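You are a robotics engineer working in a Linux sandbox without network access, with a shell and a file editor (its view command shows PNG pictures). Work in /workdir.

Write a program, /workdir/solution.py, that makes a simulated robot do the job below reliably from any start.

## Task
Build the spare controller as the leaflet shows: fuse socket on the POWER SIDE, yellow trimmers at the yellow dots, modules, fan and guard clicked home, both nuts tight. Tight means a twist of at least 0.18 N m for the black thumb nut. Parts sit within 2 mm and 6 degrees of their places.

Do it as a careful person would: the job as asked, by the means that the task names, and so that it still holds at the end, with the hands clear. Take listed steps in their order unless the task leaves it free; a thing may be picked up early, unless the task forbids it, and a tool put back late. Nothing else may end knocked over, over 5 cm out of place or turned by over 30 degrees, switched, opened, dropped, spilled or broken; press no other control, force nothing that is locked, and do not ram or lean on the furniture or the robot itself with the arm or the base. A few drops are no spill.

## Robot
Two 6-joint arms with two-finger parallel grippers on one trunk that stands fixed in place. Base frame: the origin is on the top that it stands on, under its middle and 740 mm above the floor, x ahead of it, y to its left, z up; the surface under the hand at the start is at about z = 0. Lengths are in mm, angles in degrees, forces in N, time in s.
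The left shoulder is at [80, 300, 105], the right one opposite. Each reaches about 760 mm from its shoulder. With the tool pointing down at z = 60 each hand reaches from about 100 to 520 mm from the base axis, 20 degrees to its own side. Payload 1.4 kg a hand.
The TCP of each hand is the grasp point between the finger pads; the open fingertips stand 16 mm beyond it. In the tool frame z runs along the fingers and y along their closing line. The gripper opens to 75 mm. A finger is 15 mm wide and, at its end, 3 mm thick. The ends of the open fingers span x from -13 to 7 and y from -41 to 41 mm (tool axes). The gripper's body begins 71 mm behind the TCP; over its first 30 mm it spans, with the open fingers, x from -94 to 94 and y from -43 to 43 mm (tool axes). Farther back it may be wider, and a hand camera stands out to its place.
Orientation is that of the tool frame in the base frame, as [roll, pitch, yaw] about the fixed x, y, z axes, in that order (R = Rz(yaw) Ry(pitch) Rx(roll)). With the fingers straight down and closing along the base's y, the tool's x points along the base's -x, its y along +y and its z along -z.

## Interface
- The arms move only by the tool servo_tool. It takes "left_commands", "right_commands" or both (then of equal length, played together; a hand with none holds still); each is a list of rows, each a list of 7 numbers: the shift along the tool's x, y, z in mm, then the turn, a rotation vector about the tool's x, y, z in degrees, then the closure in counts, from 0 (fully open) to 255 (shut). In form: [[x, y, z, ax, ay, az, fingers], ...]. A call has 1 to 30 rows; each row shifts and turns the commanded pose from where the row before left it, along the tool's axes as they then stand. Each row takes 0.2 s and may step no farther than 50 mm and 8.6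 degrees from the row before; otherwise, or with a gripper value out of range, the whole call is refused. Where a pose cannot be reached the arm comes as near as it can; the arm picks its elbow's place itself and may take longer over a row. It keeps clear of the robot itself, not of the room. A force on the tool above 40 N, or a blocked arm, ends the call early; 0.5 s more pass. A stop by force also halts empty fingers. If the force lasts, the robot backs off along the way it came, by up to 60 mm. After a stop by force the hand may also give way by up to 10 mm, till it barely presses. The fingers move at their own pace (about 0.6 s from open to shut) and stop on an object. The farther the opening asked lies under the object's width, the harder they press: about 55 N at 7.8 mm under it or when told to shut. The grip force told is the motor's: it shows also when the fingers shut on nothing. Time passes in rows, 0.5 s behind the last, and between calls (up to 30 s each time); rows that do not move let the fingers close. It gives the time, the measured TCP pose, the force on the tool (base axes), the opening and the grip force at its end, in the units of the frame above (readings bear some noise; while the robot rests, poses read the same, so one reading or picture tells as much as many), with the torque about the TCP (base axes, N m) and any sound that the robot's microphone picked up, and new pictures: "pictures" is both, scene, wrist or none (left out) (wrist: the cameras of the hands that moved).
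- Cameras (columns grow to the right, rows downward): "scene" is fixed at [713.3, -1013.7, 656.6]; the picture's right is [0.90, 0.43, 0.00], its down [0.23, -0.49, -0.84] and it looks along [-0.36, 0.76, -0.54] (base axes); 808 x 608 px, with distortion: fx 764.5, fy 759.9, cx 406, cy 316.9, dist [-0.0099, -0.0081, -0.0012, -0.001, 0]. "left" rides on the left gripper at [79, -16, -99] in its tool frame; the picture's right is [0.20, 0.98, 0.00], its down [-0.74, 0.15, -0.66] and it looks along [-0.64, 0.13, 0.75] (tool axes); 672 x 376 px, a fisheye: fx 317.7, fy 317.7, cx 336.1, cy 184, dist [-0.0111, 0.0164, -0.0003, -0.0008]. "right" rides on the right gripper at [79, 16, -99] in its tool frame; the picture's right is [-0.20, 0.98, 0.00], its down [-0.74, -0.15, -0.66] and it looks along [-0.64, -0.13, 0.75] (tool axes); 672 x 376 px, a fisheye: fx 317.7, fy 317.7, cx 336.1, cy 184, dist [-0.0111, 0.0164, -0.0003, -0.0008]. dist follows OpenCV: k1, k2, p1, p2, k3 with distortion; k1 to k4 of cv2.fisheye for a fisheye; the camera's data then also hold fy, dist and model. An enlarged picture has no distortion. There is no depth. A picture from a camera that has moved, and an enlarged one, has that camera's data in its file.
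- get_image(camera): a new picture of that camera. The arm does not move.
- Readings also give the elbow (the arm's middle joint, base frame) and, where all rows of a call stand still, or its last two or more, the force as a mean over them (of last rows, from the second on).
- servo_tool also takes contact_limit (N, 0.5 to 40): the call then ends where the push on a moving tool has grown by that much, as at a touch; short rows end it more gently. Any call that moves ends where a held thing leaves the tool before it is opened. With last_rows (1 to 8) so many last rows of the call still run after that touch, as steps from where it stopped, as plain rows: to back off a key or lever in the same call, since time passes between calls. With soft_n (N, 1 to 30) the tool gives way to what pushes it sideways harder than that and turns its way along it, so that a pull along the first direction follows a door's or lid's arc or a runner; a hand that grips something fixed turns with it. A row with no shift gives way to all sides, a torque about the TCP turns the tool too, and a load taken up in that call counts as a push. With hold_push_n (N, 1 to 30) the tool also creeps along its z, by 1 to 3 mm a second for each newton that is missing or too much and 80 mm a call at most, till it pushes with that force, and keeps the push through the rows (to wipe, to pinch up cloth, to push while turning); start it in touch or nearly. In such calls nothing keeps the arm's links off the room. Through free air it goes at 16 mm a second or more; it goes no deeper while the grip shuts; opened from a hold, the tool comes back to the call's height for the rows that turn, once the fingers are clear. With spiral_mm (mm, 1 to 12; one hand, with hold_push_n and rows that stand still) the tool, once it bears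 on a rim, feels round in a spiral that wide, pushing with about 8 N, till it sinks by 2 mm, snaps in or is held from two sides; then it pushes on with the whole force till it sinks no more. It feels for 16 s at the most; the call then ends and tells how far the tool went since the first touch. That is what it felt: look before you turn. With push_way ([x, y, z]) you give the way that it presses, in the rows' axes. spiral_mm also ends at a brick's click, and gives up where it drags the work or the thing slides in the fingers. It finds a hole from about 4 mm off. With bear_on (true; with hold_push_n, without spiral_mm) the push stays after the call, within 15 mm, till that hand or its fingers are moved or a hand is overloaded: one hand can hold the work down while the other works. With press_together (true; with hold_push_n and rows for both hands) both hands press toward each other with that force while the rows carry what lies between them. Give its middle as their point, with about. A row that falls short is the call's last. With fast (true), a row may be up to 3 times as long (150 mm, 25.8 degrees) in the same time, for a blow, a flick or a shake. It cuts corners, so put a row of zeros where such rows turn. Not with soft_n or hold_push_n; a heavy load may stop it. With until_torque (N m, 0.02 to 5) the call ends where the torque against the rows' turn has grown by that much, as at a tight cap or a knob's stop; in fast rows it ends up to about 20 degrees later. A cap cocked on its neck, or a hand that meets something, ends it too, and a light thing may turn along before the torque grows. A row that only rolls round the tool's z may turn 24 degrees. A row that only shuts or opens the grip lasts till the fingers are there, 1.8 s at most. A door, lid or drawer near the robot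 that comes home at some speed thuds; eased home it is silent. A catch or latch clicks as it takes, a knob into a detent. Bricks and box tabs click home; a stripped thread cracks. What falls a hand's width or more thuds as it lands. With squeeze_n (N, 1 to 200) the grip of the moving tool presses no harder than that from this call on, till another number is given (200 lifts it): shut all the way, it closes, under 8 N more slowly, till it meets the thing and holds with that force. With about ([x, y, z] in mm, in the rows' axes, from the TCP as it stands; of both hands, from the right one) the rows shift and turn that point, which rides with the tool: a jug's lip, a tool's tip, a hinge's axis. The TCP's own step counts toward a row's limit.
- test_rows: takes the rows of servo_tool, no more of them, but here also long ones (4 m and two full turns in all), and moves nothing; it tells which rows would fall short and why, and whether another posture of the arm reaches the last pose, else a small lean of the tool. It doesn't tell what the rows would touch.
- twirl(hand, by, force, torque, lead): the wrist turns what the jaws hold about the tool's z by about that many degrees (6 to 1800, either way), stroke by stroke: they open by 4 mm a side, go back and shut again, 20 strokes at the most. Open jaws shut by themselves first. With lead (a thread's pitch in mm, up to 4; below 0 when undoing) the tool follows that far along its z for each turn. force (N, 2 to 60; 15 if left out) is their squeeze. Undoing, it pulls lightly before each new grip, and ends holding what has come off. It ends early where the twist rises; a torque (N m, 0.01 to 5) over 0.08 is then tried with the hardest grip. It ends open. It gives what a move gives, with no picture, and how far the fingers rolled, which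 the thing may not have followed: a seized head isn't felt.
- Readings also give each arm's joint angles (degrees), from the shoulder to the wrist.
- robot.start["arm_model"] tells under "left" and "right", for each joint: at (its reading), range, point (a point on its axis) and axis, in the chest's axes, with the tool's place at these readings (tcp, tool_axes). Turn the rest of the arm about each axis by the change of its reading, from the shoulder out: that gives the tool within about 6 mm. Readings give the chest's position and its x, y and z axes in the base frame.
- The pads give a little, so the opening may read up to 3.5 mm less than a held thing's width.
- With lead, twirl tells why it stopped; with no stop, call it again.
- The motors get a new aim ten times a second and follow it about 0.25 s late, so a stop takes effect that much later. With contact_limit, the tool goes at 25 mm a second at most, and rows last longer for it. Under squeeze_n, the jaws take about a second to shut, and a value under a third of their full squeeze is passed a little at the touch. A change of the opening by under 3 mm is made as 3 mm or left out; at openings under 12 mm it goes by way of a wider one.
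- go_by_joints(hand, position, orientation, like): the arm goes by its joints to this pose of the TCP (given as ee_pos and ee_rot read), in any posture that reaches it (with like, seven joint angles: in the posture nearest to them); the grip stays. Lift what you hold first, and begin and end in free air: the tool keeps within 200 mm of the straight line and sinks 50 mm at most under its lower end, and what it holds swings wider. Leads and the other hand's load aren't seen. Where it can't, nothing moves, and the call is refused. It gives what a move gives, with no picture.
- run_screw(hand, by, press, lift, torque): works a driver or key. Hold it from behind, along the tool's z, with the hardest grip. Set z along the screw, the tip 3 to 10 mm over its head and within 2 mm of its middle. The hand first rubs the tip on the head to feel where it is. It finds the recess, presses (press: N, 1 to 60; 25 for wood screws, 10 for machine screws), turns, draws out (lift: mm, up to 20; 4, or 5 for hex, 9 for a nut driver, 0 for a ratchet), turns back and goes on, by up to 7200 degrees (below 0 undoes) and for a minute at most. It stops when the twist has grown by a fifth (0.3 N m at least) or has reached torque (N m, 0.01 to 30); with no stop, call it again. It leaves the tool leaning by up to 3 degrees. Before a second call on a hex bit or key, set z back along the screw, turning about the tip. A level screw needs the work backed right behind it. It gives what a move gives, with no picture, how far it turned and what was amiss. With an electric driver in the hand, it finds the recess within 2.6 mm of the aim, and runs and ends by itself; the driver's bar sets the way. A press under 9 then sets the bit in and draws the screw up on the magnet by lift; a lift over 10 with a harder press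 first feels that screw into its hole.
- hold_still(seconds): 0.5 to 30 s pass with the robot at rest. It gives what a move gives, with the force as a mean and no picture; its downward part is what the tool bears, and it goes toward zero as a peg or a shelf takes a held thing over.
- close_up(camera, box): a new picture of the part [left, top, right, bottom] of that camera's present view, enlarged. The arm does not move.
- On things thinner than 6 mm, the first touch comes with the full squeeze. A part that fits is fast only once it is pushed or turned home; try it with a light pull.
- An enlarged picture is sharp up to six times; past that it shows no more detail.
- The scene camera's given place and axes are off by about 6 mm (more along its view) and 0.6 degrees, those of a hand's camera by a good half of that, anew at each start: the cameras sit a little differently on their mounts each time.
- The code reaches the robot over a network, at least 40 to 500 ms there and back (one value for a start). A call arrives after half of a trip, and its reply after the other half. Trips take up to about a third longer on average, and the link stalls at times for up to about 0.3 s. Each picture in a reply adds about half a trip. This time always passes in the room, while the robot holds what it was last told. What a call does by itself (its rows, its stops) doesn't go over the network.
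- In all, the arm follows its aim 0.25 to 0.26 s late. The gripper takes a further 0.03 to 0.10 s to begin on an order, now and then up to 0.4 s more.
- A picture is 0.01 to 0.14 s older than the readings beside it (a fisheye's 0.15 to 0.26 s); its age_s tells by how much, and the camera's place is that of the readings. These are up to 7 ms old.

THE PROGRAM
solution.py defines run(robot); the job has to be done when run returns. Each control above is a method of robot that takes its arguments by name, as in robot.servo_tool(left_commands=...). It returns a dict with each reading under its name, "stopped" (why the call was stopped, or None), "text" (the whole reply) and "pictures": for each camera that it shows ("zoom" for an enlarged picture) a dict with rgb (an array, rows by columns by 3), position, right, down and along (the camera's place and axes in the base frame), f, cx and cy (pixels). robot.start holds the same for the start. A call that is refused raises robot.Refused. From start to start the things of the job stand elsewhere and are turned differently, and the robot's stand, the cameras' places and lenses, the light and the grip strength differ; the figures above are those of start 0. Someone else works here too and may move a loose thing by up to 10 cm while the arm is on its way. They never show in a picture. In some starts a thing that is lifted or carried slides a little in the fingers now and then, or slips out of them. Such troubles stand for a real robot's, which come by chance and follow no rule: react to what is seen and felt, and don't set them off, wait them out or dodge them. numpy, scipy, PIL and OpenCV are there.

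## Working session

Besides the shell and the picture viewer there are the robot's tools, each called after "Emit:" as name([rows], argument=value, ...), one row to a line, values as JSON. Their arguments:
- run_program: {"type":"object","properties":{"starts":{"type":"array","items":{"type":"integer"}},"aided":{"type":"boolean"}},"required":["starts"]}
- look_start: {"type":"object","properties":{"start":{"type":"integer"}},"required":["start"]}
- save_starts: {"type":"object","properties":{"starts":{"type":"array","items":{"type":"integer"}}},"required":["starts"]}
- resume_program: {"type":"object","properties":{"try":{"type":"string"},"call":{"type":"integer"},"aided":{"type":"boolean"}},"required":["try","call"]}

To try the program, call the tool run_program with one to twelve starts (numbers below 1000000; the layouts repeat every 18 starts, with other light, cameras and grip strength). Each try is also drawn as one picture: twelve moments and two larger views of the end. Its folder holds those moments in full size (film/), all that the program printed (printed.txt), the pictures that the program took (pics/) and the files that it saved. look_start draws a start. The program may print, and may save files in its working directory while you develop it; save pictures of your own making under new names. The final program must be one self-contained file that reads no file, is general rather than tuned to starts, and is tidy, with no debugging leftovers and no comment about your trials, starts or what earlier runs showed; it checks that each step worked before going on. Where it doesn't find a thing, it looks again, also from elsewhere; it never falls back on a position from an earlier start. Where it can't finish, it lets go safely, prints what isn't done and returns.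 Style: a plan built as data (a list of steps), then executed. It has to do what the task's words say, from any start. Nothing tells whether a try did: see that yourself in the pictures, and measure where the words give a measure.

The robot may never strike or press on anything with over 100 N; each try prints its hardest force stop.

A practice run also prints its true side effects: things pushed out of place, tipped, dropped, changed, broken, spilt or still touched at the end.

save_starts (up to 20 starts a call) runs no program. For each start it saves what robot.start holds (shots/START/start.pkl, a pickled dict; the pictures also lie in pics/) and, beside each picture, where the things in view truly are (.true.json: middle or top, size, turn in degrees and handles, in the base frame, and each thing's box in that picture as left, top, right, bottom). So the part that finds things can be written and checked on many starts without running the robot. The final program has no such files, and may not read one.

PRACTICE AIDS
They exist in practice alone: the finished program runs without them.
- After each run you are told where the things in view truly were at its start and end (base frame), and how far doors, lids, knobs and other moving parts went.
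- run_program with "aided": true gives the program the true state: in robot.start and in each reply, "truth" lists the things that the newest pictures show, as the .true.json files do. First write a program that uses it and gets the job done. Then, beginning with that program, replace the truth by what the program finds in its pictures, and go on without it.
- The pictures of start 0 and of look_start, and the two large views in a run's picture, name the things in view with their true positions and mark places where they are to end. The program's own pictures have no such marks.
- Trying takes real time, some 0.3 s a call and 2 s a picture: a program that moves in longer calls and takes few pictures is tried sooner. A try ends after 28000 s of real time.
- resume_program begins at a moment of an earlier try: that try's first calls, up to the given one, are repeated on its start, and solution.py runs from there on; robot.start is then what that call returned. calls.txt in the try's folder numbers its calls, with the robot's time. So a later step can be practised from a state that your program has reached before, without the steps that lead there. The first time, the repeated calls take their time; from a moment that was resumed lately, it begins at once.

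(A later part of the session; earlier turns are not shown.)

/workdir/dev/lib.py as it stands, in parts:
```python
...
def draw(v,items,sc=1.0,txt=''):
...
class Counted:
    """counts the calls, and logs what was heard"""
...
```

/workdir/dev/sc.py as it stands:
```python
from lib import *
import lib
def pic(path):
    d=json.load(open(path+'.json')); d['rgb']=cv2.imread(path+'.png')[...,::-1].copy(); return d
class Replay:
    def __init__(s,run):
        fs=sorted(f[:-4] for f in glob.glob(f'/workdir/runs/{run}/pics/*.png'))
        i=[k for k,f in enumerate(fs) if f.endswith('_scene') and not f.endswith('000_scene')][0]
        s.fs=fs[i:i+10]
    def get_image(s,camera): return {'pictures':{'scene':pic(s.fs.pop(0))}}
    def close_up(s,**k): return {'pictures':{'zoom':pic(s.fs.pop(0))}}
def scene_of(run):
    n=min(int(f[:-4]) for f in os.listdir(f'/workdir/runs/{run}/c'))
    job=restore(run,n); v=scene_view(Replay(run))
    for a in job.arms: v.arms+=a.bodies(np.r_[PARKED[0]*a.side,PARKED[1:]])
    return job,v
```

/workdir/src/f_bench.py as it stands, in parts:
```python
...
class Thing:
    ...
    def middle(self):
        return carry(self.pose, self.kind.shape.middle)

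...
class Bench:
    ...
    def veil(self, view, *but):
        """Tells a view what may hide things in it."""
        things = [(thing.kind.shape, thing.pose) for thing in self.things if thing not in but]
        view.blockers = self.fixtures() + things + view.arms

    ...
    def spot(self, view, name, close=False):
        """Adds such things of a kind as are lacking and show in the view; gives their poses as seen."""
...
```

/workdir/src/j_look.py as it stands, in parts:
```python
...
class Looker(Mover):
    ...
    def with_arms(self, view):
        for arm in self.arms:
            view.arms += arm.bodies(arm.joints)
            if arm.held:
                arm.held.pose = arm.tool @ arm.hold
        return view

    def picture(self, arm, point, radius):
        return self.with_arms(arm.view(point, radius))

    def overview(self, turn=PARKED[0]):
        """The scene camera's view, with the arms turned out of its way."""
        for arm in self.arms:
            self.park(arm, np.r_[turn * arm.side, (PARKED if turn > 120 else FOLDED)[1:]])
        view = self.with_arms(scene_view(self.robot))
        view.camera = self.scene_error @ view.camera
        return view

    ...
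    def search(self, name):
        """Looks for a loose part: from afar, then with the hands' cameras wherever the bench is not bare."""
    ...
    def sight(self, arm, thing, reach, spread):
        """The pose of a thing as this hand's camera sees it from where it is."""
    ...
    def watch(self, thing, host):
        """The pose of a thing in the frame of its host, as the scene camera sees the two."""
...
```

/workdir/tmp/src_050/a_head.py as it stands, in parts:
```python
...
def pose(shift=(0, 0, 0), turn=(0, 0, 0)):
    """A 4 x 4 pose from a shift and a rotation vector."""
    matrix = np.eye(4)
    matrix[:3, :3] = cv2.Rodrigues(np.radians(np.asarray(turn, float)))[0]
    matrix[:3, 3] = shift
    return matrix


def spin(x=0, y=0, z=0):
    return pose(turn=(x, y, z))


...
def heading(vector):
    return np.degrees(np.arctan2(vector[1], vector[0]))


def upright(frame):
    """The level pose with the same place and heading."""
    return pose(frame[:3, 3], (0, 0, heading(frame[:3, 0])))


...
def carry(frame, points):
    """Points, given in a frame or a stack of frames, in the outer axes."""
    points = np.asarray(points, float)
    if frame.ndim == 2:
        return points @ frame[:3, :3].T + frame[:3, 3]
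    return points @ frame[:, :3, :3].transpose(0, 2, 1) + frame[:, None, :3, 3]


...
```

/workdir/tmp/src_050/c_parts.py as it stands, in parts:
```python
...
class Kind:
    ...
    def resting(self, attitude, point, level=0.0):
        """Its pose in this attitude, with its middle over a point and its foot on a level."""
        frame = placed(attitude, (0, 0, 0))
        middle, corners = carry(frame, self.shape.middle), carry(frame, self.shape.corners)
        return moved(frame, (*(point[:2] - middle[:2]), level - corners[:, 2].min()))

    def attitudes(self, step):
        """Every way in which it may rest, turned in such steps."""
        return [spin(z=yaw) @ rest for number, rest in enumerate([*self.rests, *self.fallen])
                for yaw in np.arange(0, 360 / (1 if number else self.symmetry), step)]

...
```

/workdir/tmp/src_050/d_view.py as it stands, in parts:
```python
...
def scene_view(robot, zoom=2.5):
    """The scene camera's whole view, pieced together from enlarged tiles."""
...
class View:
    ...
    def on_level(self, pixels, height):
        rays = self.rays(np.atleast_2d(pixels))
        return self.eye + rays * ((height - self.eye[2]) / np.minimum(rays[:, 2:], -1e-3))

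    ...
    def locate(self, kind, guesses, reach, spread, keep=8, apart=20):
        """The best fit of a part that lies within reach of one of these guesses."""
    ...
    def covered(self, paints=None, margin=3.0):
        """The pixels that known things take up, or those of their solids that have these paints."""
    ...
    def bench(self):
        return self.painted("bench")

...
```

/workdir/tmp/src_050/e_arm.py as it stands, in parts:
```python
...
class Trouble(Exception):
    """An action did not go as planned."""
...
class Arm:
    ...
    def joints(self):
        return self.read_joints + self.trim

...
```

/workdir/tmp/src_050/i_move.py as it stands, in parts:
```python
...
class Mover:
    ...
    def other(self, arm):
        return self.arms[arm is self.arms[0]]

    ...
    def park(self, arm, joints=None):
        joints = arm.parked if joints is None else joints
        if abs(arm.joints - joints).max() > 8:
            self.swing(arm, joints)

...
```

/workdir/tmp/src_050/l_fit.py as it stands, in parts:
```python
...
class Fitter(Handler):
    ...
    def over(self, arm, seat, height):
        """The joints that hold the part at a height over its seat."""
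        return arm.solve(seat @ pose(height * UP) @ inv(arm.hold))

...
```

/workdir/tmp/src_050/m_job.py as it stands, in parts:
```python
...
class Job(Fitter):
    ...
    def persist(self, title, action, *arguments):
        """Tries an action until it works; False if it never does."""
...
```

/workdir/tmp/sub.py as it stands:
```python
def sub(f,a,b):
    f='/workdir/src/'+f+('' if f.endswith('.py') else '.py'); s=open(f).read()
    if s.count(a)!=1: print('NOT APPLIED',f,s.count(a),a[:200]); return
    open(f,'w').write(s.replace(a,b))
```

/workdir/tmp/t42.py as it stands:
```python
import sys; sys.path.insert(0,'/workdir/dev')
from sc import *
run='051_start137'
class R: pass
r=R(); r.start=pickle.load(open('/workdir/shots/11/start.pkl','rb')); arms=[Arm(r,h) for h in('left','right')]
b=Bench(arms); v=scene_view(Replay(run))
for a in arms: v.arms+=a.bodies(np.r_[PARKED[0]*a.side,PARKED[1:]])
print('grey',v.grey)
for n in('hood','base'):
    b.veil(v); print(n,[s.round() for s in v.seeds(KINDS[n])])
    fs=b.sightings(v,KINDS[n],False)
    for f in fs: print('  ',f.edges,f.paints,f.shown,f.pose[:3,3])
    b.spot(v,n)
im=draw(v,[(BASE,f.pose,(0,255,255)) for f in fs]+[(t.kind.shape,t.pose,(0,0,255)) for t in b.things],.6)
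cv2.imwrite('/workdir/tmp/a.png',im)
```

View /workdir/tmp/a.png

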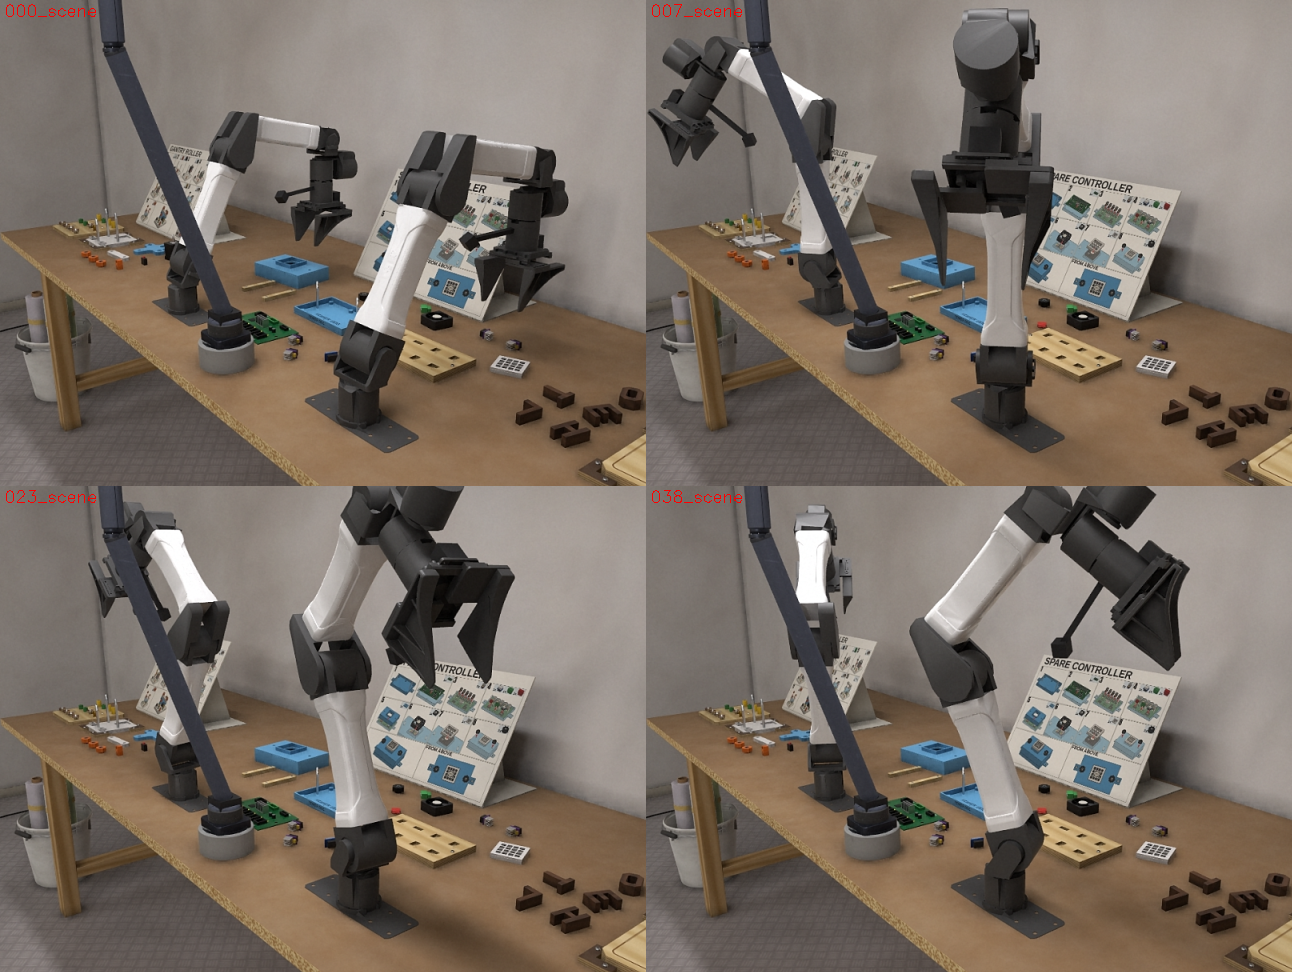

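```bash
cd /workdir; cat src/e_arm.py
```

```text
# ---------------------------------------------------------------- arms

# Joints: turn, shoulder, elbow, wrist pitch, wrist side, roll; the axis of each and the link before it.
AXES = (2, 1, 1, 1, 0, 2)
LINKS = ((0, 0, 0), (20, 0, 105), (0, 0, 264), (-60, 0, 245), (0, 0, 74), (0, 0, 0))
TOOL = pose((44, 0, 166.3))
# The left arm's ranges. Turned farther inward it would meet the pole; stretched farther, it sways.
LOWEST, HIGHEST = np.array([-91, -86, 36, -86, -86, -117.0]), np.array([140, 116, 172, 87, 86, 117.0])
ENDS = np.array([180, 180, 180, 87, 87, 118])
SAG = np.array([0, 0.15, 0.08, 0, 0, 0])
FRICTION = np.array([0.17, 0.65, 0.38, 0.22, 0.27, 0.25])
FULL_OPENING = 75.0
FOLDED, PARKED = np.array([0, -20, 60, 85, 0, 0.0]), np.array([135, 0, 55, 85, 0, 0.0])
FINGER_TIP = np.array([0.55, 0, 16])
# Sections of a finger: z, then its span in x and, from the opening outward, in y.
FINGER = ((16, -4.7, 5.8, 0.06, 2.8), (-11, -31.8, 6.1, 0.6, 7.4), (-26, -50, 6.6, 1.6, 13.2),
          (-46, -93, 7.2, 2.9, 23), (-66, -93, 8, 3, 31))
# Balls that fill the left hand: middle and radius.
HAND_BALLS = np.array([(10, 34, 0, 0), (10, -34, 0, 0), (-13, 25, -65, 26), (-13, -25, -65, 26), (-80, 26, -70, 23),
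                       (-80, -26, -70, 23), (-33, 0, -106, 45), (70, -17, -119, 20)])


def turning(axis, angles):
    """A stack of turns about one of the three axes."""
    frames = np.tile(np.eye(4), np.shape(angles) + (1, 1))
    i, j = (axis + 1) % 3, (axis + 2) % 3
    frames[..., i, i] = frames[..., j, j] = np.cos(np.radians(angles))
    frames[..., j, i] = np.sin(np.radians(angles))
    frames[..., i, j] = -frames[..., j, i]
    return frames


def fingers(opening):
    solids = []
    for side in both(1):
        rings = [box((x0, x1), sorted((side * (opening / 2 + y0), side * (opening / 2 + y1))), (z, z), "black").top
                 for z, x0, x1, y0, y1 in FINGER]
        solids += [Solid(foot, top, "black") for top, foot in zip(rings, rings[1:])]
    return solids


def hand_body(side):
    """Plate, motor and camera, in the tool frame."""
    camera = box(span(11.5), span(15, -16 * side), span(11.5), "other")
    return [box((-94, 8), span(43), (-85, -58), "other"), box((-92, -72), span(15), (-102, -80), "other"),
            rod(-44, 0, 33, (-200, -80), "other", 8), box((-15, 85), span(12, -8 * side), (-118, -103), "other"),
            shifted(pose((89, 0, -101), (0, 45, 0)), camera)]


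ARM_LINKS = [Shape(solids) for solids in (
    [rod(0, 0, 48, (0, 140), "other", 8)], [box(span(40), span(42), (-40, 300), "other")],
    [box((-92, 40), span(44), (-40, 70), "other"), box((-92, -28), span(34), (0, 280), "other")],
    [box((-48, 40), span(44), (-40, 110), "other")], [box(span(42), span(38), (-36, 60), "other")])]
STAND = Shape([
    rod(0, 0, 54, (0, 45), "other"), rod(0, 0, 42, (0, 140), "other", 8),
    shifted(pose((0, 0, 90), (0, -18, 0)), rod(0, 0, 28, (0, 480), "other", 8)),
    rod(-143, 0, 26, (530, 645), "other", 8), rod(-140, 0, 62, (640, 720), "other", 8),
    *[box(span(37, 60), span(101, y), (0, 3), "other") for y in both(300)]])


class Trouble(Exception):
    """An action did not go as planned."""


class Link:
    """Passes calls on to the robot, and notes whether it hears a part click home."""

    def __init__(self, robot):
        self.robot, self.start, self.clicked = robot, robot.start, False

    def __getattr__(self, control):
        def call(**arguments):
            try:
                reply = getattr(self.robot, control)(**arguments)
            except self.robot.Refused as refusal:
                raise Trouble(f"{control} was refused: {refusal}") from refusal
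            self.clicked |= bool(re.search("heard:.*(snap|click)", reply["text"]))
            return reply
        return call


class Arm:
    """One arm. Its joints and poses are the true ones, as far as its trim is known."""

    def __init__(self, robot, name):
        self.robot, self.name, self.side = robot, name, 1 if name == "left" else -1
        self.foot = np.array([60.0, 300.0 * self.side, 0.0])
        self.reply, self.lens = robot.start, robot.start["pictures"][name]
        self.trim = np.zeros(6)
        self.mount = self.given_mount = inv(self.read_pose) @ camera_pose(self.lens)
        self.grey = grey_tone(self.lens["rgb"])
        self.parked = PARKED * (self.side, 1, 1, 1, 1, 1)
        self.command, self.closure, self.calibrated = None, 0, False
        self.held, self.hold = None, None       # the thing in the hand, and its pose in the tool frame

    def frames(self, joints):
        """The frames of the six links and the tool, for joints or a stack of them."""
        frames = [pose(self.foot)]
        for axis, link, angles in zip(AXES, LINKS, np.moveaxis(joints, -1, 0)):
            frames.append(frames[-1] @ pose(link) @ turning(axis, angles))
        return frames[1:] + [frames[-1] @ TOOL]

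    def tool_at(self, joints):
        return self.frames(joints)[-1]

    def solve(self, tools):
        """The joints for a tool pose or a stack of them; not numbers where the arm is too short."""
        wrist = (tools @ inv(TOOL))[..., :3, 3] - self.foot - 105 * UP
        turn = np.degrees(np.arctan2(wrist[..., 1], wrist[..., 0]))
        tools = turning(2, -turn) @ tools
        side = -np.degrees(np.arcsin(np.clip(tools[..., 1, 2], -1, 1)))
        pitch = np.arctan2(tools[..., 0, 2], tools[..., 2, 2]) % (2 * np.pi)
        out = norm(wrist[..., :2], axis=-1) - 20 - 74 * np.sin(pitch)
        up = wrist[..., 2] - 74 * np.cos(pitch)
        upper, fore = 264, np.hypot(60, 245)
        cosine = (out ** 2 + up ** 2 - upper ** 2 - fore ** 2) / (2 * upper * fore)
        bend = np.arccos(np.where(abs(cosine) < 0.985, cosine, np.nan))
        shoulder = np.degrees(np.arctan2(out, up) - np.arctan2(fore * np.sin(bend), upper + fore * cosine))
        elbow, pitch = np.degrees(bend + np.arctan2(60, 245)), np.degrees(pitch)
        rolled = turning(0, -side) @ turning(1, -pitch) @ tools
        roll = np.degrees(np.arctan2(rolled[..., 1, 0], rolled[..., 0, 0]))
        return np.stack([turn, shoulder, elbow, pitch - shoulder - elbow, side, roll], -1)

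    def elbowroom(self, joints):
        """For a stack of joints: how far the hand keeps from the arm's foot, upper arm and axis."""
        frames = self.frames(joints)
        middles = HAND_BALLS[:, :3] * (1, self.side, 1)
        foot = norm(np.maximum(abs(carry(frames[-1], middles) - self.foot) - (42, 116, 76), 0), axis=2)
        upper = norm(np.minimum(carry(inv(frames[1]) @ frames[-1], middles) - (14.5, 0, 0), (1e3, 1e3, 0)), axis=2)
        return np.minimum((np.minimum(foot, upper - 35) - HAND_BALLS[:, 3]).min(1) - 4,
                          (inv(frames[0]) @ frames[4])[:, 0, 3] - 50)

    def leeway(self, joints):
        """How far the nearest joint is from its end, or the hand from the arm itself; below 0 if out of reach."""
        stack = np.atleast_2d(joints - self.trim)
        mirrored = stack * (self.side, 1, 1, 1, 1, 1)
        leeway = np.nan_to_num(np.minimum(mirrored - LOWEST, HIGHEST - mirrored).min(1), nan=-99)
        folded = (leeway > 0) & (stack[:, 2] > 95)
        if folded.any():
            leeway[folded] = np.minimum(leeway[folded], self.elbowroom(stack[folded]) / 2)
        return leeway.reshape(joints.shape[:-1])

    def bodies(self, joints):
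        """The shapes that make up the arm, with their poses."""
        frames = self.frames(joints)
        return [*zip(ARM_LINKS, frames), (Shape(hand_body(self.side) + fingers(self.opening)), frames[-1])]

    def above(self, tool, height):
        """Joints so far above a tool pose."""
        return self.rise(self.solve(tool), height)[-1]

    def rise(self, joints, height):
        """Joints on a way up from these: straight up where the arm can, else by the shoulder or the elbow."""
        path, steps = [joints], int(np.ceil(height / 8))
        for _ in range(steps):
            last, frames = path[-1], self.frames(path[-1])
            options = [self.solve(moved(frames[-1], height / steps * UP))]
            for joint in (1, 2):
                lever = carry(inv(frames[0]), frames[-1][:3, 3])[0] - carry(inv(frames[0]), frames[joint][:3, 3])[0]
                options.append(last - np.eye(6)[joint] * np.degrees(height / steps / max(lever, 70)))
            least = min(1, self.leeway(last)) - 1e-6
            able = (each for each in options if self.leeway(each) > least and abs(each - last).max() < 7)
            path.append(next(able, last))
        return path

    def read(self, name):
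        return self.reply[f"{self.name}_{name}"]

    @property
    def read_pose(self):
        frame = pose(self.read("ee_pos"))
        frame[:3, :3] = Rotation.from_euler("xyz", self.read("ee_rot"), degrees=True).as_matrix()
        return frame

    @property
    def read_joints(self):
        return self.solve(self.read_pose)

    @property
    def joints(self):
        return self.read_joints + self.trim

    @property
    def tool(self):
        return self.tool_at(self.joints)

    @property
    def opening(self):
        return self.read("gripper_width")

    def rolled(self, tool):
        """How far the hand has turned on from a tool pose, about its z."""
        roll = self.joints[5] - self.solve(tool)[5]
        return roll + heading((inv(tool @ spin(z=roll)) @ self.tool)[:3, 0])

    def relax(self):
        """Sets the command to where the arm is, which ends any push."""
        self.command = self.read_joints
        with suppress(Trouble):
            self.reply = self.robot.go_by_joints(hand=self.name, position=self.read("ee_pos"),
                                                 orientation=self.read("ee_rot"), like=self.read("joint angles"))

    def send(self, steps, **options):
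        rows = [[*map(float, step), self.closure] for step in steps]
        self.reply = self.robot.servo_tool(**{f"{self.name}_commands": rows}, **options)
        ended = bool(self.reply["stopped"]) or "out of reach" in self.reply["text"]
        if ended or "hold_push_n" in options:
            self.command = None
        return not ended

    def lead(self, command, way):
        """What to add to a command, so that joints that go this way overcome their friction."""
        lag = np.clip(command - self.read_joints + SAG, -1.3 * FRICTION, 1.3 * FRICTION)
        moving = np.sign(way) * np.maximum(np.sign(way) * lag, 0.85 * FRICTION)
        share = np.clip(abs(way) / 0.08 - 0.5, 0, 1)
        return share * moving + (1 - share) * lag - SAG

    def follow(self, path, stride=45.0, **options):
        """Goes through these joints by rows no longer than the stride; False if the call ended early."""
        if not np.isfinite(path).all():
            raise Trouble(f"the {self.name} arm is too short")
        if self.command is None:
            self.relax()
        path = [self.read_joints] + [joints - self.trim for joints in path]
        commands = [joints + self.lead(self.command, joints - last) for last, joints in zip(path, path[1:])]
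        rows = []
        for command in np.clip(commands, -ENDS, ENDS):
            for count in itertools.count(1):
                tools = self.tool_at(np.linspace(self.command, command, count + 1))
                steps = np.array([np.r_[step[:3, 3], turn_of(step)] for step in inv(tools[:-1]) @ tools[1:]])
                if norm(steps[:, :3], axis=1).max() <= stride and norm(steps[:, 3:], axis=1).max() <= 8.4:
                    break
            rows += list(steps)
            self.command = command
        return all(self.send(rows[first:first + 30], **options) for first in range(0, len(rows), 30))

    def settle(self, joints, within=0.5, tries=3):
        """Creeps up on these joints until the tool is within so many mm of where they put it."""
        for _ in range(tries):
            miss = offset(self.tool, self.tool_at(joints))
            if norm(miss[:3]) < within and norm(miss[3:]) < within:
                return
            if not self.follow([joints], stride=max(norm(miss[:3]) / 2, 3)):
                raise Trouble("the hand met something")

    def bear_down(self, force, **options):
        self.send(np.zeros((8, 6)), hold_push_n=force, push_way=(-UP @ self.tool[:3, :3]).tolist(), **options)

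    def open_to(self, opening, now=True):
        self.closure = int(np.clip(round(255 * (1 - opening / FULL_OPENING)), 0, 255))
        if now:
            self.send([np.zeros(6)])

    def view(self, point, radius):
        """An enlarged picture from the hand's camera of what lies within a radius of a point."""
        seen = carry(inv(self.tool @ self.mount), point)
        angle = np.arctan2(norm(seen[:2]), seen[2])
        bent = angle * np.polyval([*self.lens["dist"][::-1], 1], angle ** 2)
        middle = (self.lens["cx"], self.lens["cy"]) + self.lens["f"] * bent * seen[:2] / (norm(seen[:2]) + 1e-9)
        size = np.array(self.lens["rgb"].shape[1::-1])
        half = np.clip(self.lens["f"] * np.arctan(radius / norm(seen)), 45, (250, size[1] / 2)).astype(int)
        middle = np.clip(middle, half, size - half).astype(int)
        frame = np.r_[middle - half, middle + half].tolist()
        picture = self.robot.close_up(camera=self.name, box=frame)["pictures"]["zoom"]
        camera = self.tool @ self.mount @ inv(self.read_pose @ self.given_mount) @ camera_pose(picture)
        return View(picture, camera, exposed(picture["rgb"], self.grey))

    def find_mount(self):
        """Corrects the place of the hand's camera by where it sees the fingertips."""
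        view, tool = self.view(self.tool[:3, 3], 60), self.tool
        view.size[1] = min(view.size[1], view.project(carry(tool, [(6, 45, -30), (6, -45, -30)]))[:, 1].min())
        shape = Shape(fingers(self.opening))
        starts = [tool @ pose(shift) for shift in np.r_[np.zeros((1, 3)), 4 * np.eye(3), -4 * np.eye(3)]]
        first = max((view.refine(shape, start, (4, 0.3), 5, 300) for start in starts), key=lambda fit: fit.score)
        fit = view.refine(shape, placed(tool, first.pose[:3, 3]), (2.5, 0.3), 1.5)
        DEV("mount", view, [(shape, fit)], offset(np.eye(4), inv(tool) @ fit.pose))
        if fit.score > 0.4:
            self.mount = inv(fit.pose) @ tool @ self.mount
        return fit.score > 0.4
```

```bash
cd /workdir; cat >> tmp/t42.py <<'E'
k=KINDS['base']; b.veil(v); pt=v.on_level(np.array([950.,972]),10)[0]; print(pt)
G=[k.resting(e,pt,0) for e in k.attitudes(7.5)]
res=v.search(k.shape,G,0.8*k.shape.radius)
for sc,T in res[:12]: print(round(float(sc),2),T[:3,3],heading(T[:3,0]))
T=pose((295,50,0),(0,0,90)); f=v.locate(k,[T],40,(20,20,4,3,3,5)); print(f.edges,f.paints,f.shown,f.pose[:3,3]); print(v.search(k.shape,[T],40)[0][0])
im=draw(v,[(BASE,f.pose,(0,255,255))],1); im[v.covered(margin=0)]//=2
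cv2.imwrite('/workdir/tmp/a.png',im[720:1120,750:1350])
E
python tmp/t42.py | tail -16; grep -n -B12 -A12 "not to be made out" runs/051_start134/log.txt | grep -v ' lag ' | cut -c1-170
```

```text
   0.0 0.0 0.0 [1217.3   617.87    0.  ]
[261.4   82.38  10.  ]
0.34 [407.17 349.09   0.  ] 67.5
0.32 [399.11 355.41   0.  ] 75.0
0.3 [415.22 342.76   0.  ] 59.99999999999999
0.29 [415.22 342.76   0.  ] 97.5
0.29 [423.28 336.44   0.  ] 90.0
0.29 [411.9  392.15   0.  ] 82.5
0.27 [444.8  366.34   0.  ] 52.50000000000001
0.26 [415.22 342.76   0.  ] 112.5
0.25 [415.22 342.76   0.  ] 127.50000000000001
0.25 [431.34 330.12   0.  ] 105.00000000000001
0.25 [461.25 353.43  -0.  ] 165.0
0.24 [399.11 355.41   0.  ] 135.0
0.0 0.0 0.0 [295.  50.   0.]
0.06141506
495-613 shut  [56.  56.6 -0.  -0.4  0.4  0.  -0.  -0.1]
496-615 hold hood 0.88x0.82/0.79 [ 0.9 -0.4  0.6  0.   0.1  0.1 56. ]
497-615 CHECKPOINT hood held  [wall 1990 cpu 398 mem 306] t=1233
499-618 hold hood 0.88x0.81/0.79 [ 0.9 -0.2  0.6  0.   0.3  0.1 56. ]
500-619 watch hood 0.79x0.99/0.13 0.88x0.92/0.15 [ 1.25 -0.67  0.38  0.01  0.02 -0.07 -0.49  2.51 -0.15  0.06 -0.59  0.17]
501-619 line up  [-0.8  0.6 59.4 -0.7  0.3  0.6]
502-621 hold hood 0.87x0.80/0.79 [-0.3  0.1 -0.1 -0.   0.  -0.  56. ]
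503-622 watch hood 0.65x0.99/0.13 0.79x0.90/0.11 [ 1.27 -0.68  0.59  0.1  -0.04 -0.1  -0.64  2.06 -0.27 -0.02 -0.51  0.25]
504-622 line up  [-0.3 -0.7 23.1 -0.5  0.2  0.2]
505-624 hold hood 0.81x0.83/0.80 [ 0.3 -0.3  0.2 -0.  -0.1 -0.  56. ]
506-625 watch hood 0.69x0.99/0.12 0.36x0.57/0.07 [-0.98  2.71  0.23 -0.03 -0.07 -0.04  3.65  0.55  0.05 -0.13  0.14 -0.08]
507:625 TROUBLE hood  the hood is not to be made out over the base @ persist>fit>offer>enter>look_again>watch
508-628 set down  [ 254.9 -350.     0.     0.     0.3    1.3    0.     1. ]
510-631 hold hood 0.88x0.84/0.79 [-0.8  1.  -0.3 -0.  -0.3 -0.  56. ]
511-632    >  servo_tool stopped in row 12 (right hand): the force on the tool changed by as much as was asked; the commanded pose now lies on the row's line, as far alon
512-632 touch  [ 8.   -0.49  0.58 -0.09  0.28 -0.03 -0.08 -0.1  -0.2  -0.6 ]
514-638 spot hood 0.94x0.85/1.00 [ 253.2 -347.4   23.3   -2.8]
515-638 survey  [ 254.5 -349.2   22.7]
516-638 route hood right  [   1.2    8.    56.6    1.8  253.2 -347.4   23.3]
518-641 sight hood 0.93x0.80/0.98 [ 0.22 -2.56 -1.31 -0.44 -0.57 -0.02]
519-644 at grip  [ 0.48  0.37  0.55  0.13 -0.    0.02  2.61 -0.05]
```

View /workdir/tmp/a.png

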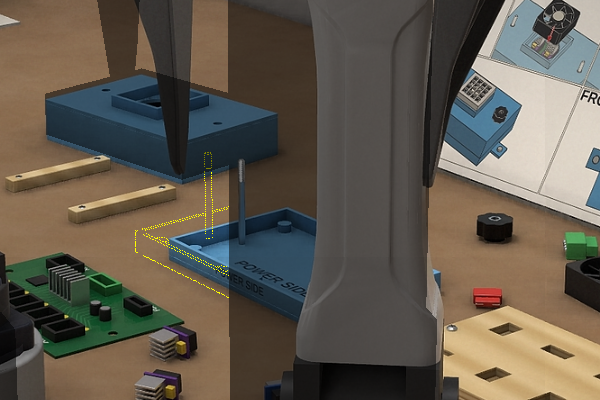

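```bash
cd /workdir; for d in runs/04[56]* runs/05[01]*; do echo -n "$(basename $d) L$(( ${d##*start} % 18 )): "; grep 'watch hood' $d/log.txt | tail -1 | sed -E 's/\[ */[/' | awk '{gsub(/[\[\]]/,""); printf "%s %s  dx %s dy %s dz %s yaw %s", $4,$5,$12,$13,$14,$17}'; echo -n "  n=$(grep -c 'watch hood' $d/log.txt) "; awk '/CHECKPOINT hood held/{f=1} /CHECKPOINT hood done/{f=0} f&&/spiral/{n++} END{print "spirals",n+0}' $d/log.txt; done; sed -n 1,80p src/k_handle.py
```

```text
045_start72 L0:   n=0 spirals 0
045_start74 L2: 0.68x0.81/0.40 0.81x0.87/0.32  dx 2.02 dy -0.35 dz 1.01 yaw -0.15  n=4 spirals 2
045_start75 L3: 0.57x0.88/0.85 0.87x0.91/0.55  dx 1.12 dy -2.35 dz 1.48 yaw -0.26  n=15 spirals 9
045_start76 L4: 0.84x0.85/0.77 0.94x0.89/0.53  dx -0.99 dy -0.6 dz 0.69 yaw -0.19  n=3 spirals 1
045_start78 L6: 0.65x0.96/0.15 0.97x0.96/0.11  dx 0.52 dy -7.58 dz -1.19 yaw -0.22  n=3 spirals 1
045_start80 L8: 0.74x0.83/0.77 0.81x0.81/0.46  dx 1.41 dy 1.75 dz -1.55 yaw -0.04  n=3 spirals 1
045_start81 L9:   n=0 spirals 0
045_start82 L10: 0.45x0.95/0.17 0.83x0.78/0.36  dx 0.85 dy 0.23 dz -0.36 yaw -0.23  n=5 spirals 3
045_start84 L12: 0.89x0.78/0.41 0.74x0.73/0.29  dx 1.49 dy -2.41 dz 0.03 yaw -0.33  n=3 spirals 1
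045_start87 L15: 0.82x0.84/0.46 0.66x0.87/0.29  dx 0.18 dy -2.7 dz 0.07 yaw -0.25  n=3 spirals 1
046_start90 L0:   n=0 spirals 0
046_start91 L1: 0.69x0.96/0.20 0.66x0.81/0.16  dx 1.2 dy 0.7 dz 0.78 yaw -1.03  n=3 spirals 1
046_start92 L2:   n=0 spirals 0
046_start93 L3: 0.55x0.86/0.75 0.87x0.92/0.48  dx 1.52 dy -2.02 dz 1.19 yaw -0.11  n=3 spirals 0
046_start94 L4: 0.72x0.83/0.87 0.86x0.89/0.61  dx 0.37 dy -0.42 dz -1.63 yaw -0.08  n=6 spirals 0
046_start95 L5: 0.61x0.85/0.32 0.96x0.95/0.28  dx 0.44 dy -1.12 dz 0.39 yaw -0.13  n=3 spirals 0
046_start96 L6: 0.62x0.98/0.10 0.87x0.76/0.11  dx 0.25 dy 0.1 dz -0.89 yaw -0.2  n=3 spirals 1
046_start97 L7: 0.85x0.83/0.38 0.86x0.69/0.24  dx -0.45 dy -0.92 dz 1.17 yaw 0.11  n=3 spirals 0
046_start98 L8: 0.72x1.00/0.13 0.89x0.84/0.11  dx 0.41 dy 1.33 dz -1.03 yaw 0.15  n=4 spirals 1
046_start99 L9: 0.77x0.98/0.39 0.81x0.80/0.53  dx 0.31 dy 2.04 dz 1.29 yaw 0.16  n=3 spirals 0
050_start118 L10:   n=0 spirals 0
050_start119 L11: 0.78x0.94/0.13 0.73x0.83/0.15  dx 1.71 dy -5.37 dz -0.37 yaw 0.17  n=3 spirals 1
050_start120 L12: 0.88x0.85/0.32 0.77x0.73/0.22  dx 0.06 dy -2.82 dz 0.85 yaw 0.15  n=3 spirals 0
050_start121 L13: 0.70x1.00/0.21 0.95x0.92/0.13  dx -0.06 dy -0.42 dz 0.17 yaw -0.  n=3 spirals 0
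050_start122 L14: 0.62x0.87/0.30 0.70x0.82/0.25  dx 1.35 dy -0.49 dz 0.23 yaw -0.23  n=3 spirals 0
050_start123 L15: 0.80x0.84/0.38 0.76x0.76/0.26  dx 0.5 dy -2.23 dz 0.63 yaw -0.11  n=3 spirals 1
050_start124 L16: 0.61x0.89/0.26 0.86x0.85/0.29  dx 0.91 dy -1.08 dz -0.32 yaw -0.12  n=4 spirals 1
050_start125 L17: 0.63x0.89/0.25 0.87x0.80/0.28  dx -3.26 dy -0.56 dz -0.49 yaw 0.35  n=3 spirals 1
050_start129 L3: 0.59x0.84/0.73 0.89x0.95/0.56  dx -1.54 dy -2.3 dz 1.59 yaw 0.12  n=3 spirals 0
050_start144 L0: 0.94x0.83/0.77 0.86x0.73/0.63  dx 2.09 dy -0.81 dz -0.09 yaw -0.23  n=3 spirals 2
051_start130 L4: 0.71x0.83/0.74 0.93x0.93/0.52  dx -0.52 dy -0.78 dz 0.19 yaw 0.11  n=3 spirals 0
051_start131 L5: 0.56x0.96/0.22 1.00x0.95/0.27  dx 0.71 dy -2.37 dz -0.15 yaw 0.06  n=3 spirals 0
051_start132 L6: 0.81x0.86/0.09 0.86x0.53/0.09  dx -0.7 dy -5.55 dz 0.33 yaw 0.47  n=6 spirals 4
051_start133 L7: 0.78x0.78/0.45 0.72x0.87/0.14  dx -0.06 dy -1.59 dz 1.38 yaw 0.61  n=3 spirals 1
051_start134 L8: 0.58x0.84/0.30 0.89x0.79/0.15  dx -0.83 dy 0.32 dz -0.29 yaw 0.12  n=6 spirals 0
051_start135 L9: 0.72x0.83/0.70 0.94x0.97/0.39  dx 2.5 dy 0.69 dz -1.64 yaw -0.17  n=3 spirals 1
051_start136 L10: 0.81x0.89/0.72 0.99x0.86/0.45  dx -0.45 dy 0.44 dz 0.57 yaw -0.2  n=3 spirals 0
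051_start137 L11:   n=0 spirals 0
051_start138 L12: 0.45x0.80/0.45 0.71x0.80/0.38  dx 0.33 dy -1.63 dz -0.18 yaw -0.05  n=3 spirals 0
051_start139 L13: 0.84x0.91/0.82 0.91x0.86/0.61  dx 0.39 dy -1.02 dz -0.37 yaw 0.01  n=3 spirals 0


# ---------------------------------------------------------------- handling

TOUCH_DEPTH = 13        # so far past a surface the soft arm is sent to press on it with a few newtons


class Handler(Looker):
    """Picks parts up and sets them down."""

    def lift(self, arm, height):
        """Raises the hand; if what it grips does not come along, it lets go of that."""
        path = arm.rise(arm.joints, height)
        start, end = arm.tool_at(np.array(path)[[0, -1]])[:, 2, 3]
        self.go(arm, path[1:], stride=10)
        if arm.held and end - arm.tool[2, 3] > max(0.6 * (end - start), 12):
            name = arm.held.kind.name
            self.let_go(arm)
            raise Trouble(f"the {name} does not come up")

    def reach_for(self, arm, thing, approach, opening):
        """Hovers over a thing; gives the joints that approach it as it is seen from there, or None."""
        if not arm.calibrated:
            self.calibrate(arm)
        arm.open_to(opening, now=False)
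        self.travel(arm, arm.above(thing.pose @ approach, HOVER))
        seen = self.sight(arm, thing, 20, (10, 10, 6, 2, 2, 4))
        if thing.kind.shape.radius < 20:    # so small a thing's size tells its distance poorly; its level helps
            ray = seen[:3, 3] - (arm.tool @ arm.mount)[:3, 3]
            seen = moved(seen, 0.22 * ray / ray[2] * (thing.middle - carry(seen, thing.kind.shape.middle))[2])
        joints = arm.solve(seen @ approach)
        if arm.leeway(joints) < 0 or norm((seen - thing.pose)[:2, 3]) > 14 or thing.kind.apart(seen, thing.pose) > 15:
            self.bench.put(thing, seen)
            return None
        return joints

    def close_on(self, arm, joints, opening, height):
        """Comes down from a height to these joints with the fingers so far open, and shuts them."""
        arm.open_to(opening, now=False)
        path = arm.rise(joints, height)
        self.go(arm, path[:1:-1], stride=12)
        arm.settle(path[2], 0.8)
        self.go(arm, path[1::-1], stride=5)
        DEV("at grip", data=np.r_[offset(arm.tool, arm.tool_at(joints)), tilt_of(arm.tool), arm.tool[2, 0]])
        arm.settle(joints, 1.0, 1)
        arm.open_to(0)

    def pick(self, thing, pick):
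        """Takes a thing up; False if it turns out to lie too far from where it was thought to."""
        arm, width = pick.room.arm, pick.grip.width
        joints = self.reach_for(arm, thing, pick.approach, width + 2 * pick.gap + 6)
        if joints is None:
            return False
        self.close_on(arm, joints, width + 2 * pick.gap, HOVER)
        DEV("shut", data=np.r_[arm.opening, width, offset(arm.tool, arm.tool_at(joints))])
        higher = arm.solve(moved(arm.tool, 2.5 * (arm.tool @ inv(pick.grip.pose))[:3, 2]))
        if arm.opening > width + 2 and arm.leeway(higher) > 0:      # the fingers caught on a wider ledge below
            opening = arm.opening + 6
            arm.open_to(opening)
            self.close_on(arm, higher, opening, 16)
            DEV("shut again", data=np.r_[arm.opening, width, offset(arm.tool, arm.tool_at(joints))])
        if not -4.5 < arm.opening - width < 2:
            raise Trouble(f"the fingers missed the {thing.kind.name}")
        miss = offset(np.eye(4), inv(arm.tool) @ arm.tool_at(joints)) * (1, 0, 1, 0, 1, 0)
        arm.held, arm.hold = thing, pose(miss[:3], miss[3:]) @ inv(pick.grip.pose)
        self.lift(arm, HOVER)
        self.sense_hold(arm)
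        return True

    def touch(self, arm, tool):
        """Sets the shut fingers lightly on what lies under them at this pose."""
        arm.open_to(0)
        path = arm.rise(arm.solve(tool), HOVER)
        self.go(arm, path[:1:-1], stride=10)
        self.go(arm, [path[1], path[0], arm.solve(moved(tool, -TOUCH_DEPTH * UP))], stride=3)

    def drag(self, thing, drag):
        """Draws a thing along the bench under a fingertip."""
        arm = drag.arm
        joints = self.reach_for(arm, thing, drag.approach, 40)
```

```bash
cd /workdir/tmp; python - <<'E'
from sub import sub
sub('j_look','''    def overview(self, turn=PARKED[0]):
        """The scene camera's view, with the arms turned out of its way."""
        for arm in self.arms:
            self.park(arm, np.r_[turn * arm.side, (PARKED if turn > 120 else FOLDED)[1:]])
        view = self.with_arms(scene_view(self.robot))
        view.camera = self.scene_error @ view.camera
        return view
''','''    def overview(self):
        """The scene camera's view, with the arms turned out of its way."""
        for arm in self.arms:
            self.park(arm)
        view = self.with_arms(scene_view(self.robot))
        view.camera = self.scene_error @ view.camera
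        return view

    def views_from_above(self):
        """Sweeps the hands' cameras over the bench, so high up that this needs no map."""
        for arm, turn in itertools.product(self.arms, (60, 20, -20, -60)):
            self.park(self.other(arm))
            self.park(arm, np.r_[turn * arm.side, FOLDED[1:]])
            yield self.picture(arm, arm.foot + carry(spin(z=arm.joints[0]), (320, 0, 0)), 230)

    def spot_base(self, views):
        """The first of these views that shows the base, and the base's pose in it."""
        for view in views:
            self.bench.things = []
            self.bench.spot(view, "hood")
            if seen := self.bench.spot(view, "base"):
                return view, seen[0]
        raise Trouble("the base is not to be seen")
''')
sub('j_look','''        self.bench.things, self.scene_error = [], np.eye(4)
        for turn in (PARKED[0], 100, 60):
            view = self.overview(turn)
            self.bench.spot(view, "hood")
            if seen := self.bench.spot(view, "base"):
                break
        else:
            raise Trouble("the base is not to be seen")
        base, point = self.bench.one("base"), carry(seen[0], 10 * UP)
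        base.pose, base.seated = pose(point * (1, 1, 0), (0, 0, heading(seen[0][:3, 0]))), True
''','''        self.scene_error = np.eye(4)
        before, view = self.with_arms(scene_view(self.robot)), self.overview()
        source, seen = self.spot_base(itertools.chain((view, before), self.views_from_above()))
        base, point = self.bench.one("base"), carry(seen, 10 * UP)
        base.pose, base.seated = pose(point * (1, 1, 0), (0, 0, heading(seen[:3, 0]))), True
''')
sub('j_look','''        self.scene_error = pose(view.eye) @ turn @ pose(-view.eye)
''','''        self.scene_error = pose(view.eye) @ turn @ pose(-view.eye) if source in (view, before) else np.eye(4)
''')
sub('j_look','''        """The pose of a thing in the frame of its host, as the scene camera sees the two."""''','''        """The pose of a thing in the frame of its host, as the scene camera sees the two; None if it does not."""''')
sub('j_look','''        if min(under.score, over.score) < 0.7 * GOOD_FIT:
            raise Trouble(f"the {thing.kind.name} is not to be made out over the {host.kind.name}")
        return inv(under.pose) @ over.pose''','''        return inv(under.pose) @ over.pose if min(under.score, over.score) > 0.7 * GOOD_FIT else None''')
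sub('l_fit','''        if step.watched:
            seen = upright(arm.tool @ arm.hold @ inv(self.watch(arm.held, host)))
            seen[2, 3] = host.pose[2, 3]
        else:
            seen = self.sight(arm, host, 6, (2, 0.7))
''','''        if not step.watched:
            seen = self.sight(arm, host, 6, (2, 0.7))
        elif (over := self.watch(arm.held, host)) is None:
            return seat
        else:
            seen = upright(arm.tool @ arm.hold @ inv(over))
            seen[2, 3] = host.pose[2, 3]
''')
sub('l_fit','''        """Measures the hold, and gives the seat as it is seen from where the hand is."""''','''        """Measures the hold, and gives the seat as it is seen from where the hand is, or as it was last seen."""''')
E
cd ..; cat > solution.py <<'E'
import sys; sys.path.insert(0,'/workdir/dev')
import lib, os
def run(robot):
    job=lib.Job(lib.Counted(robot)); s=int(os.getcwd().split('start')[1])
    if s!=137:
        old=job.spot_base
        job.spot_base=lambda views: old(job.views_from_above())
    lib.ATTEMPTS=2
    print(job.persist('bearings',job.get_bearings))
    for t in job.bench.things: print(t.kind.name,t.middle.round(),t.error)
E
```

```text
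(no output)
```

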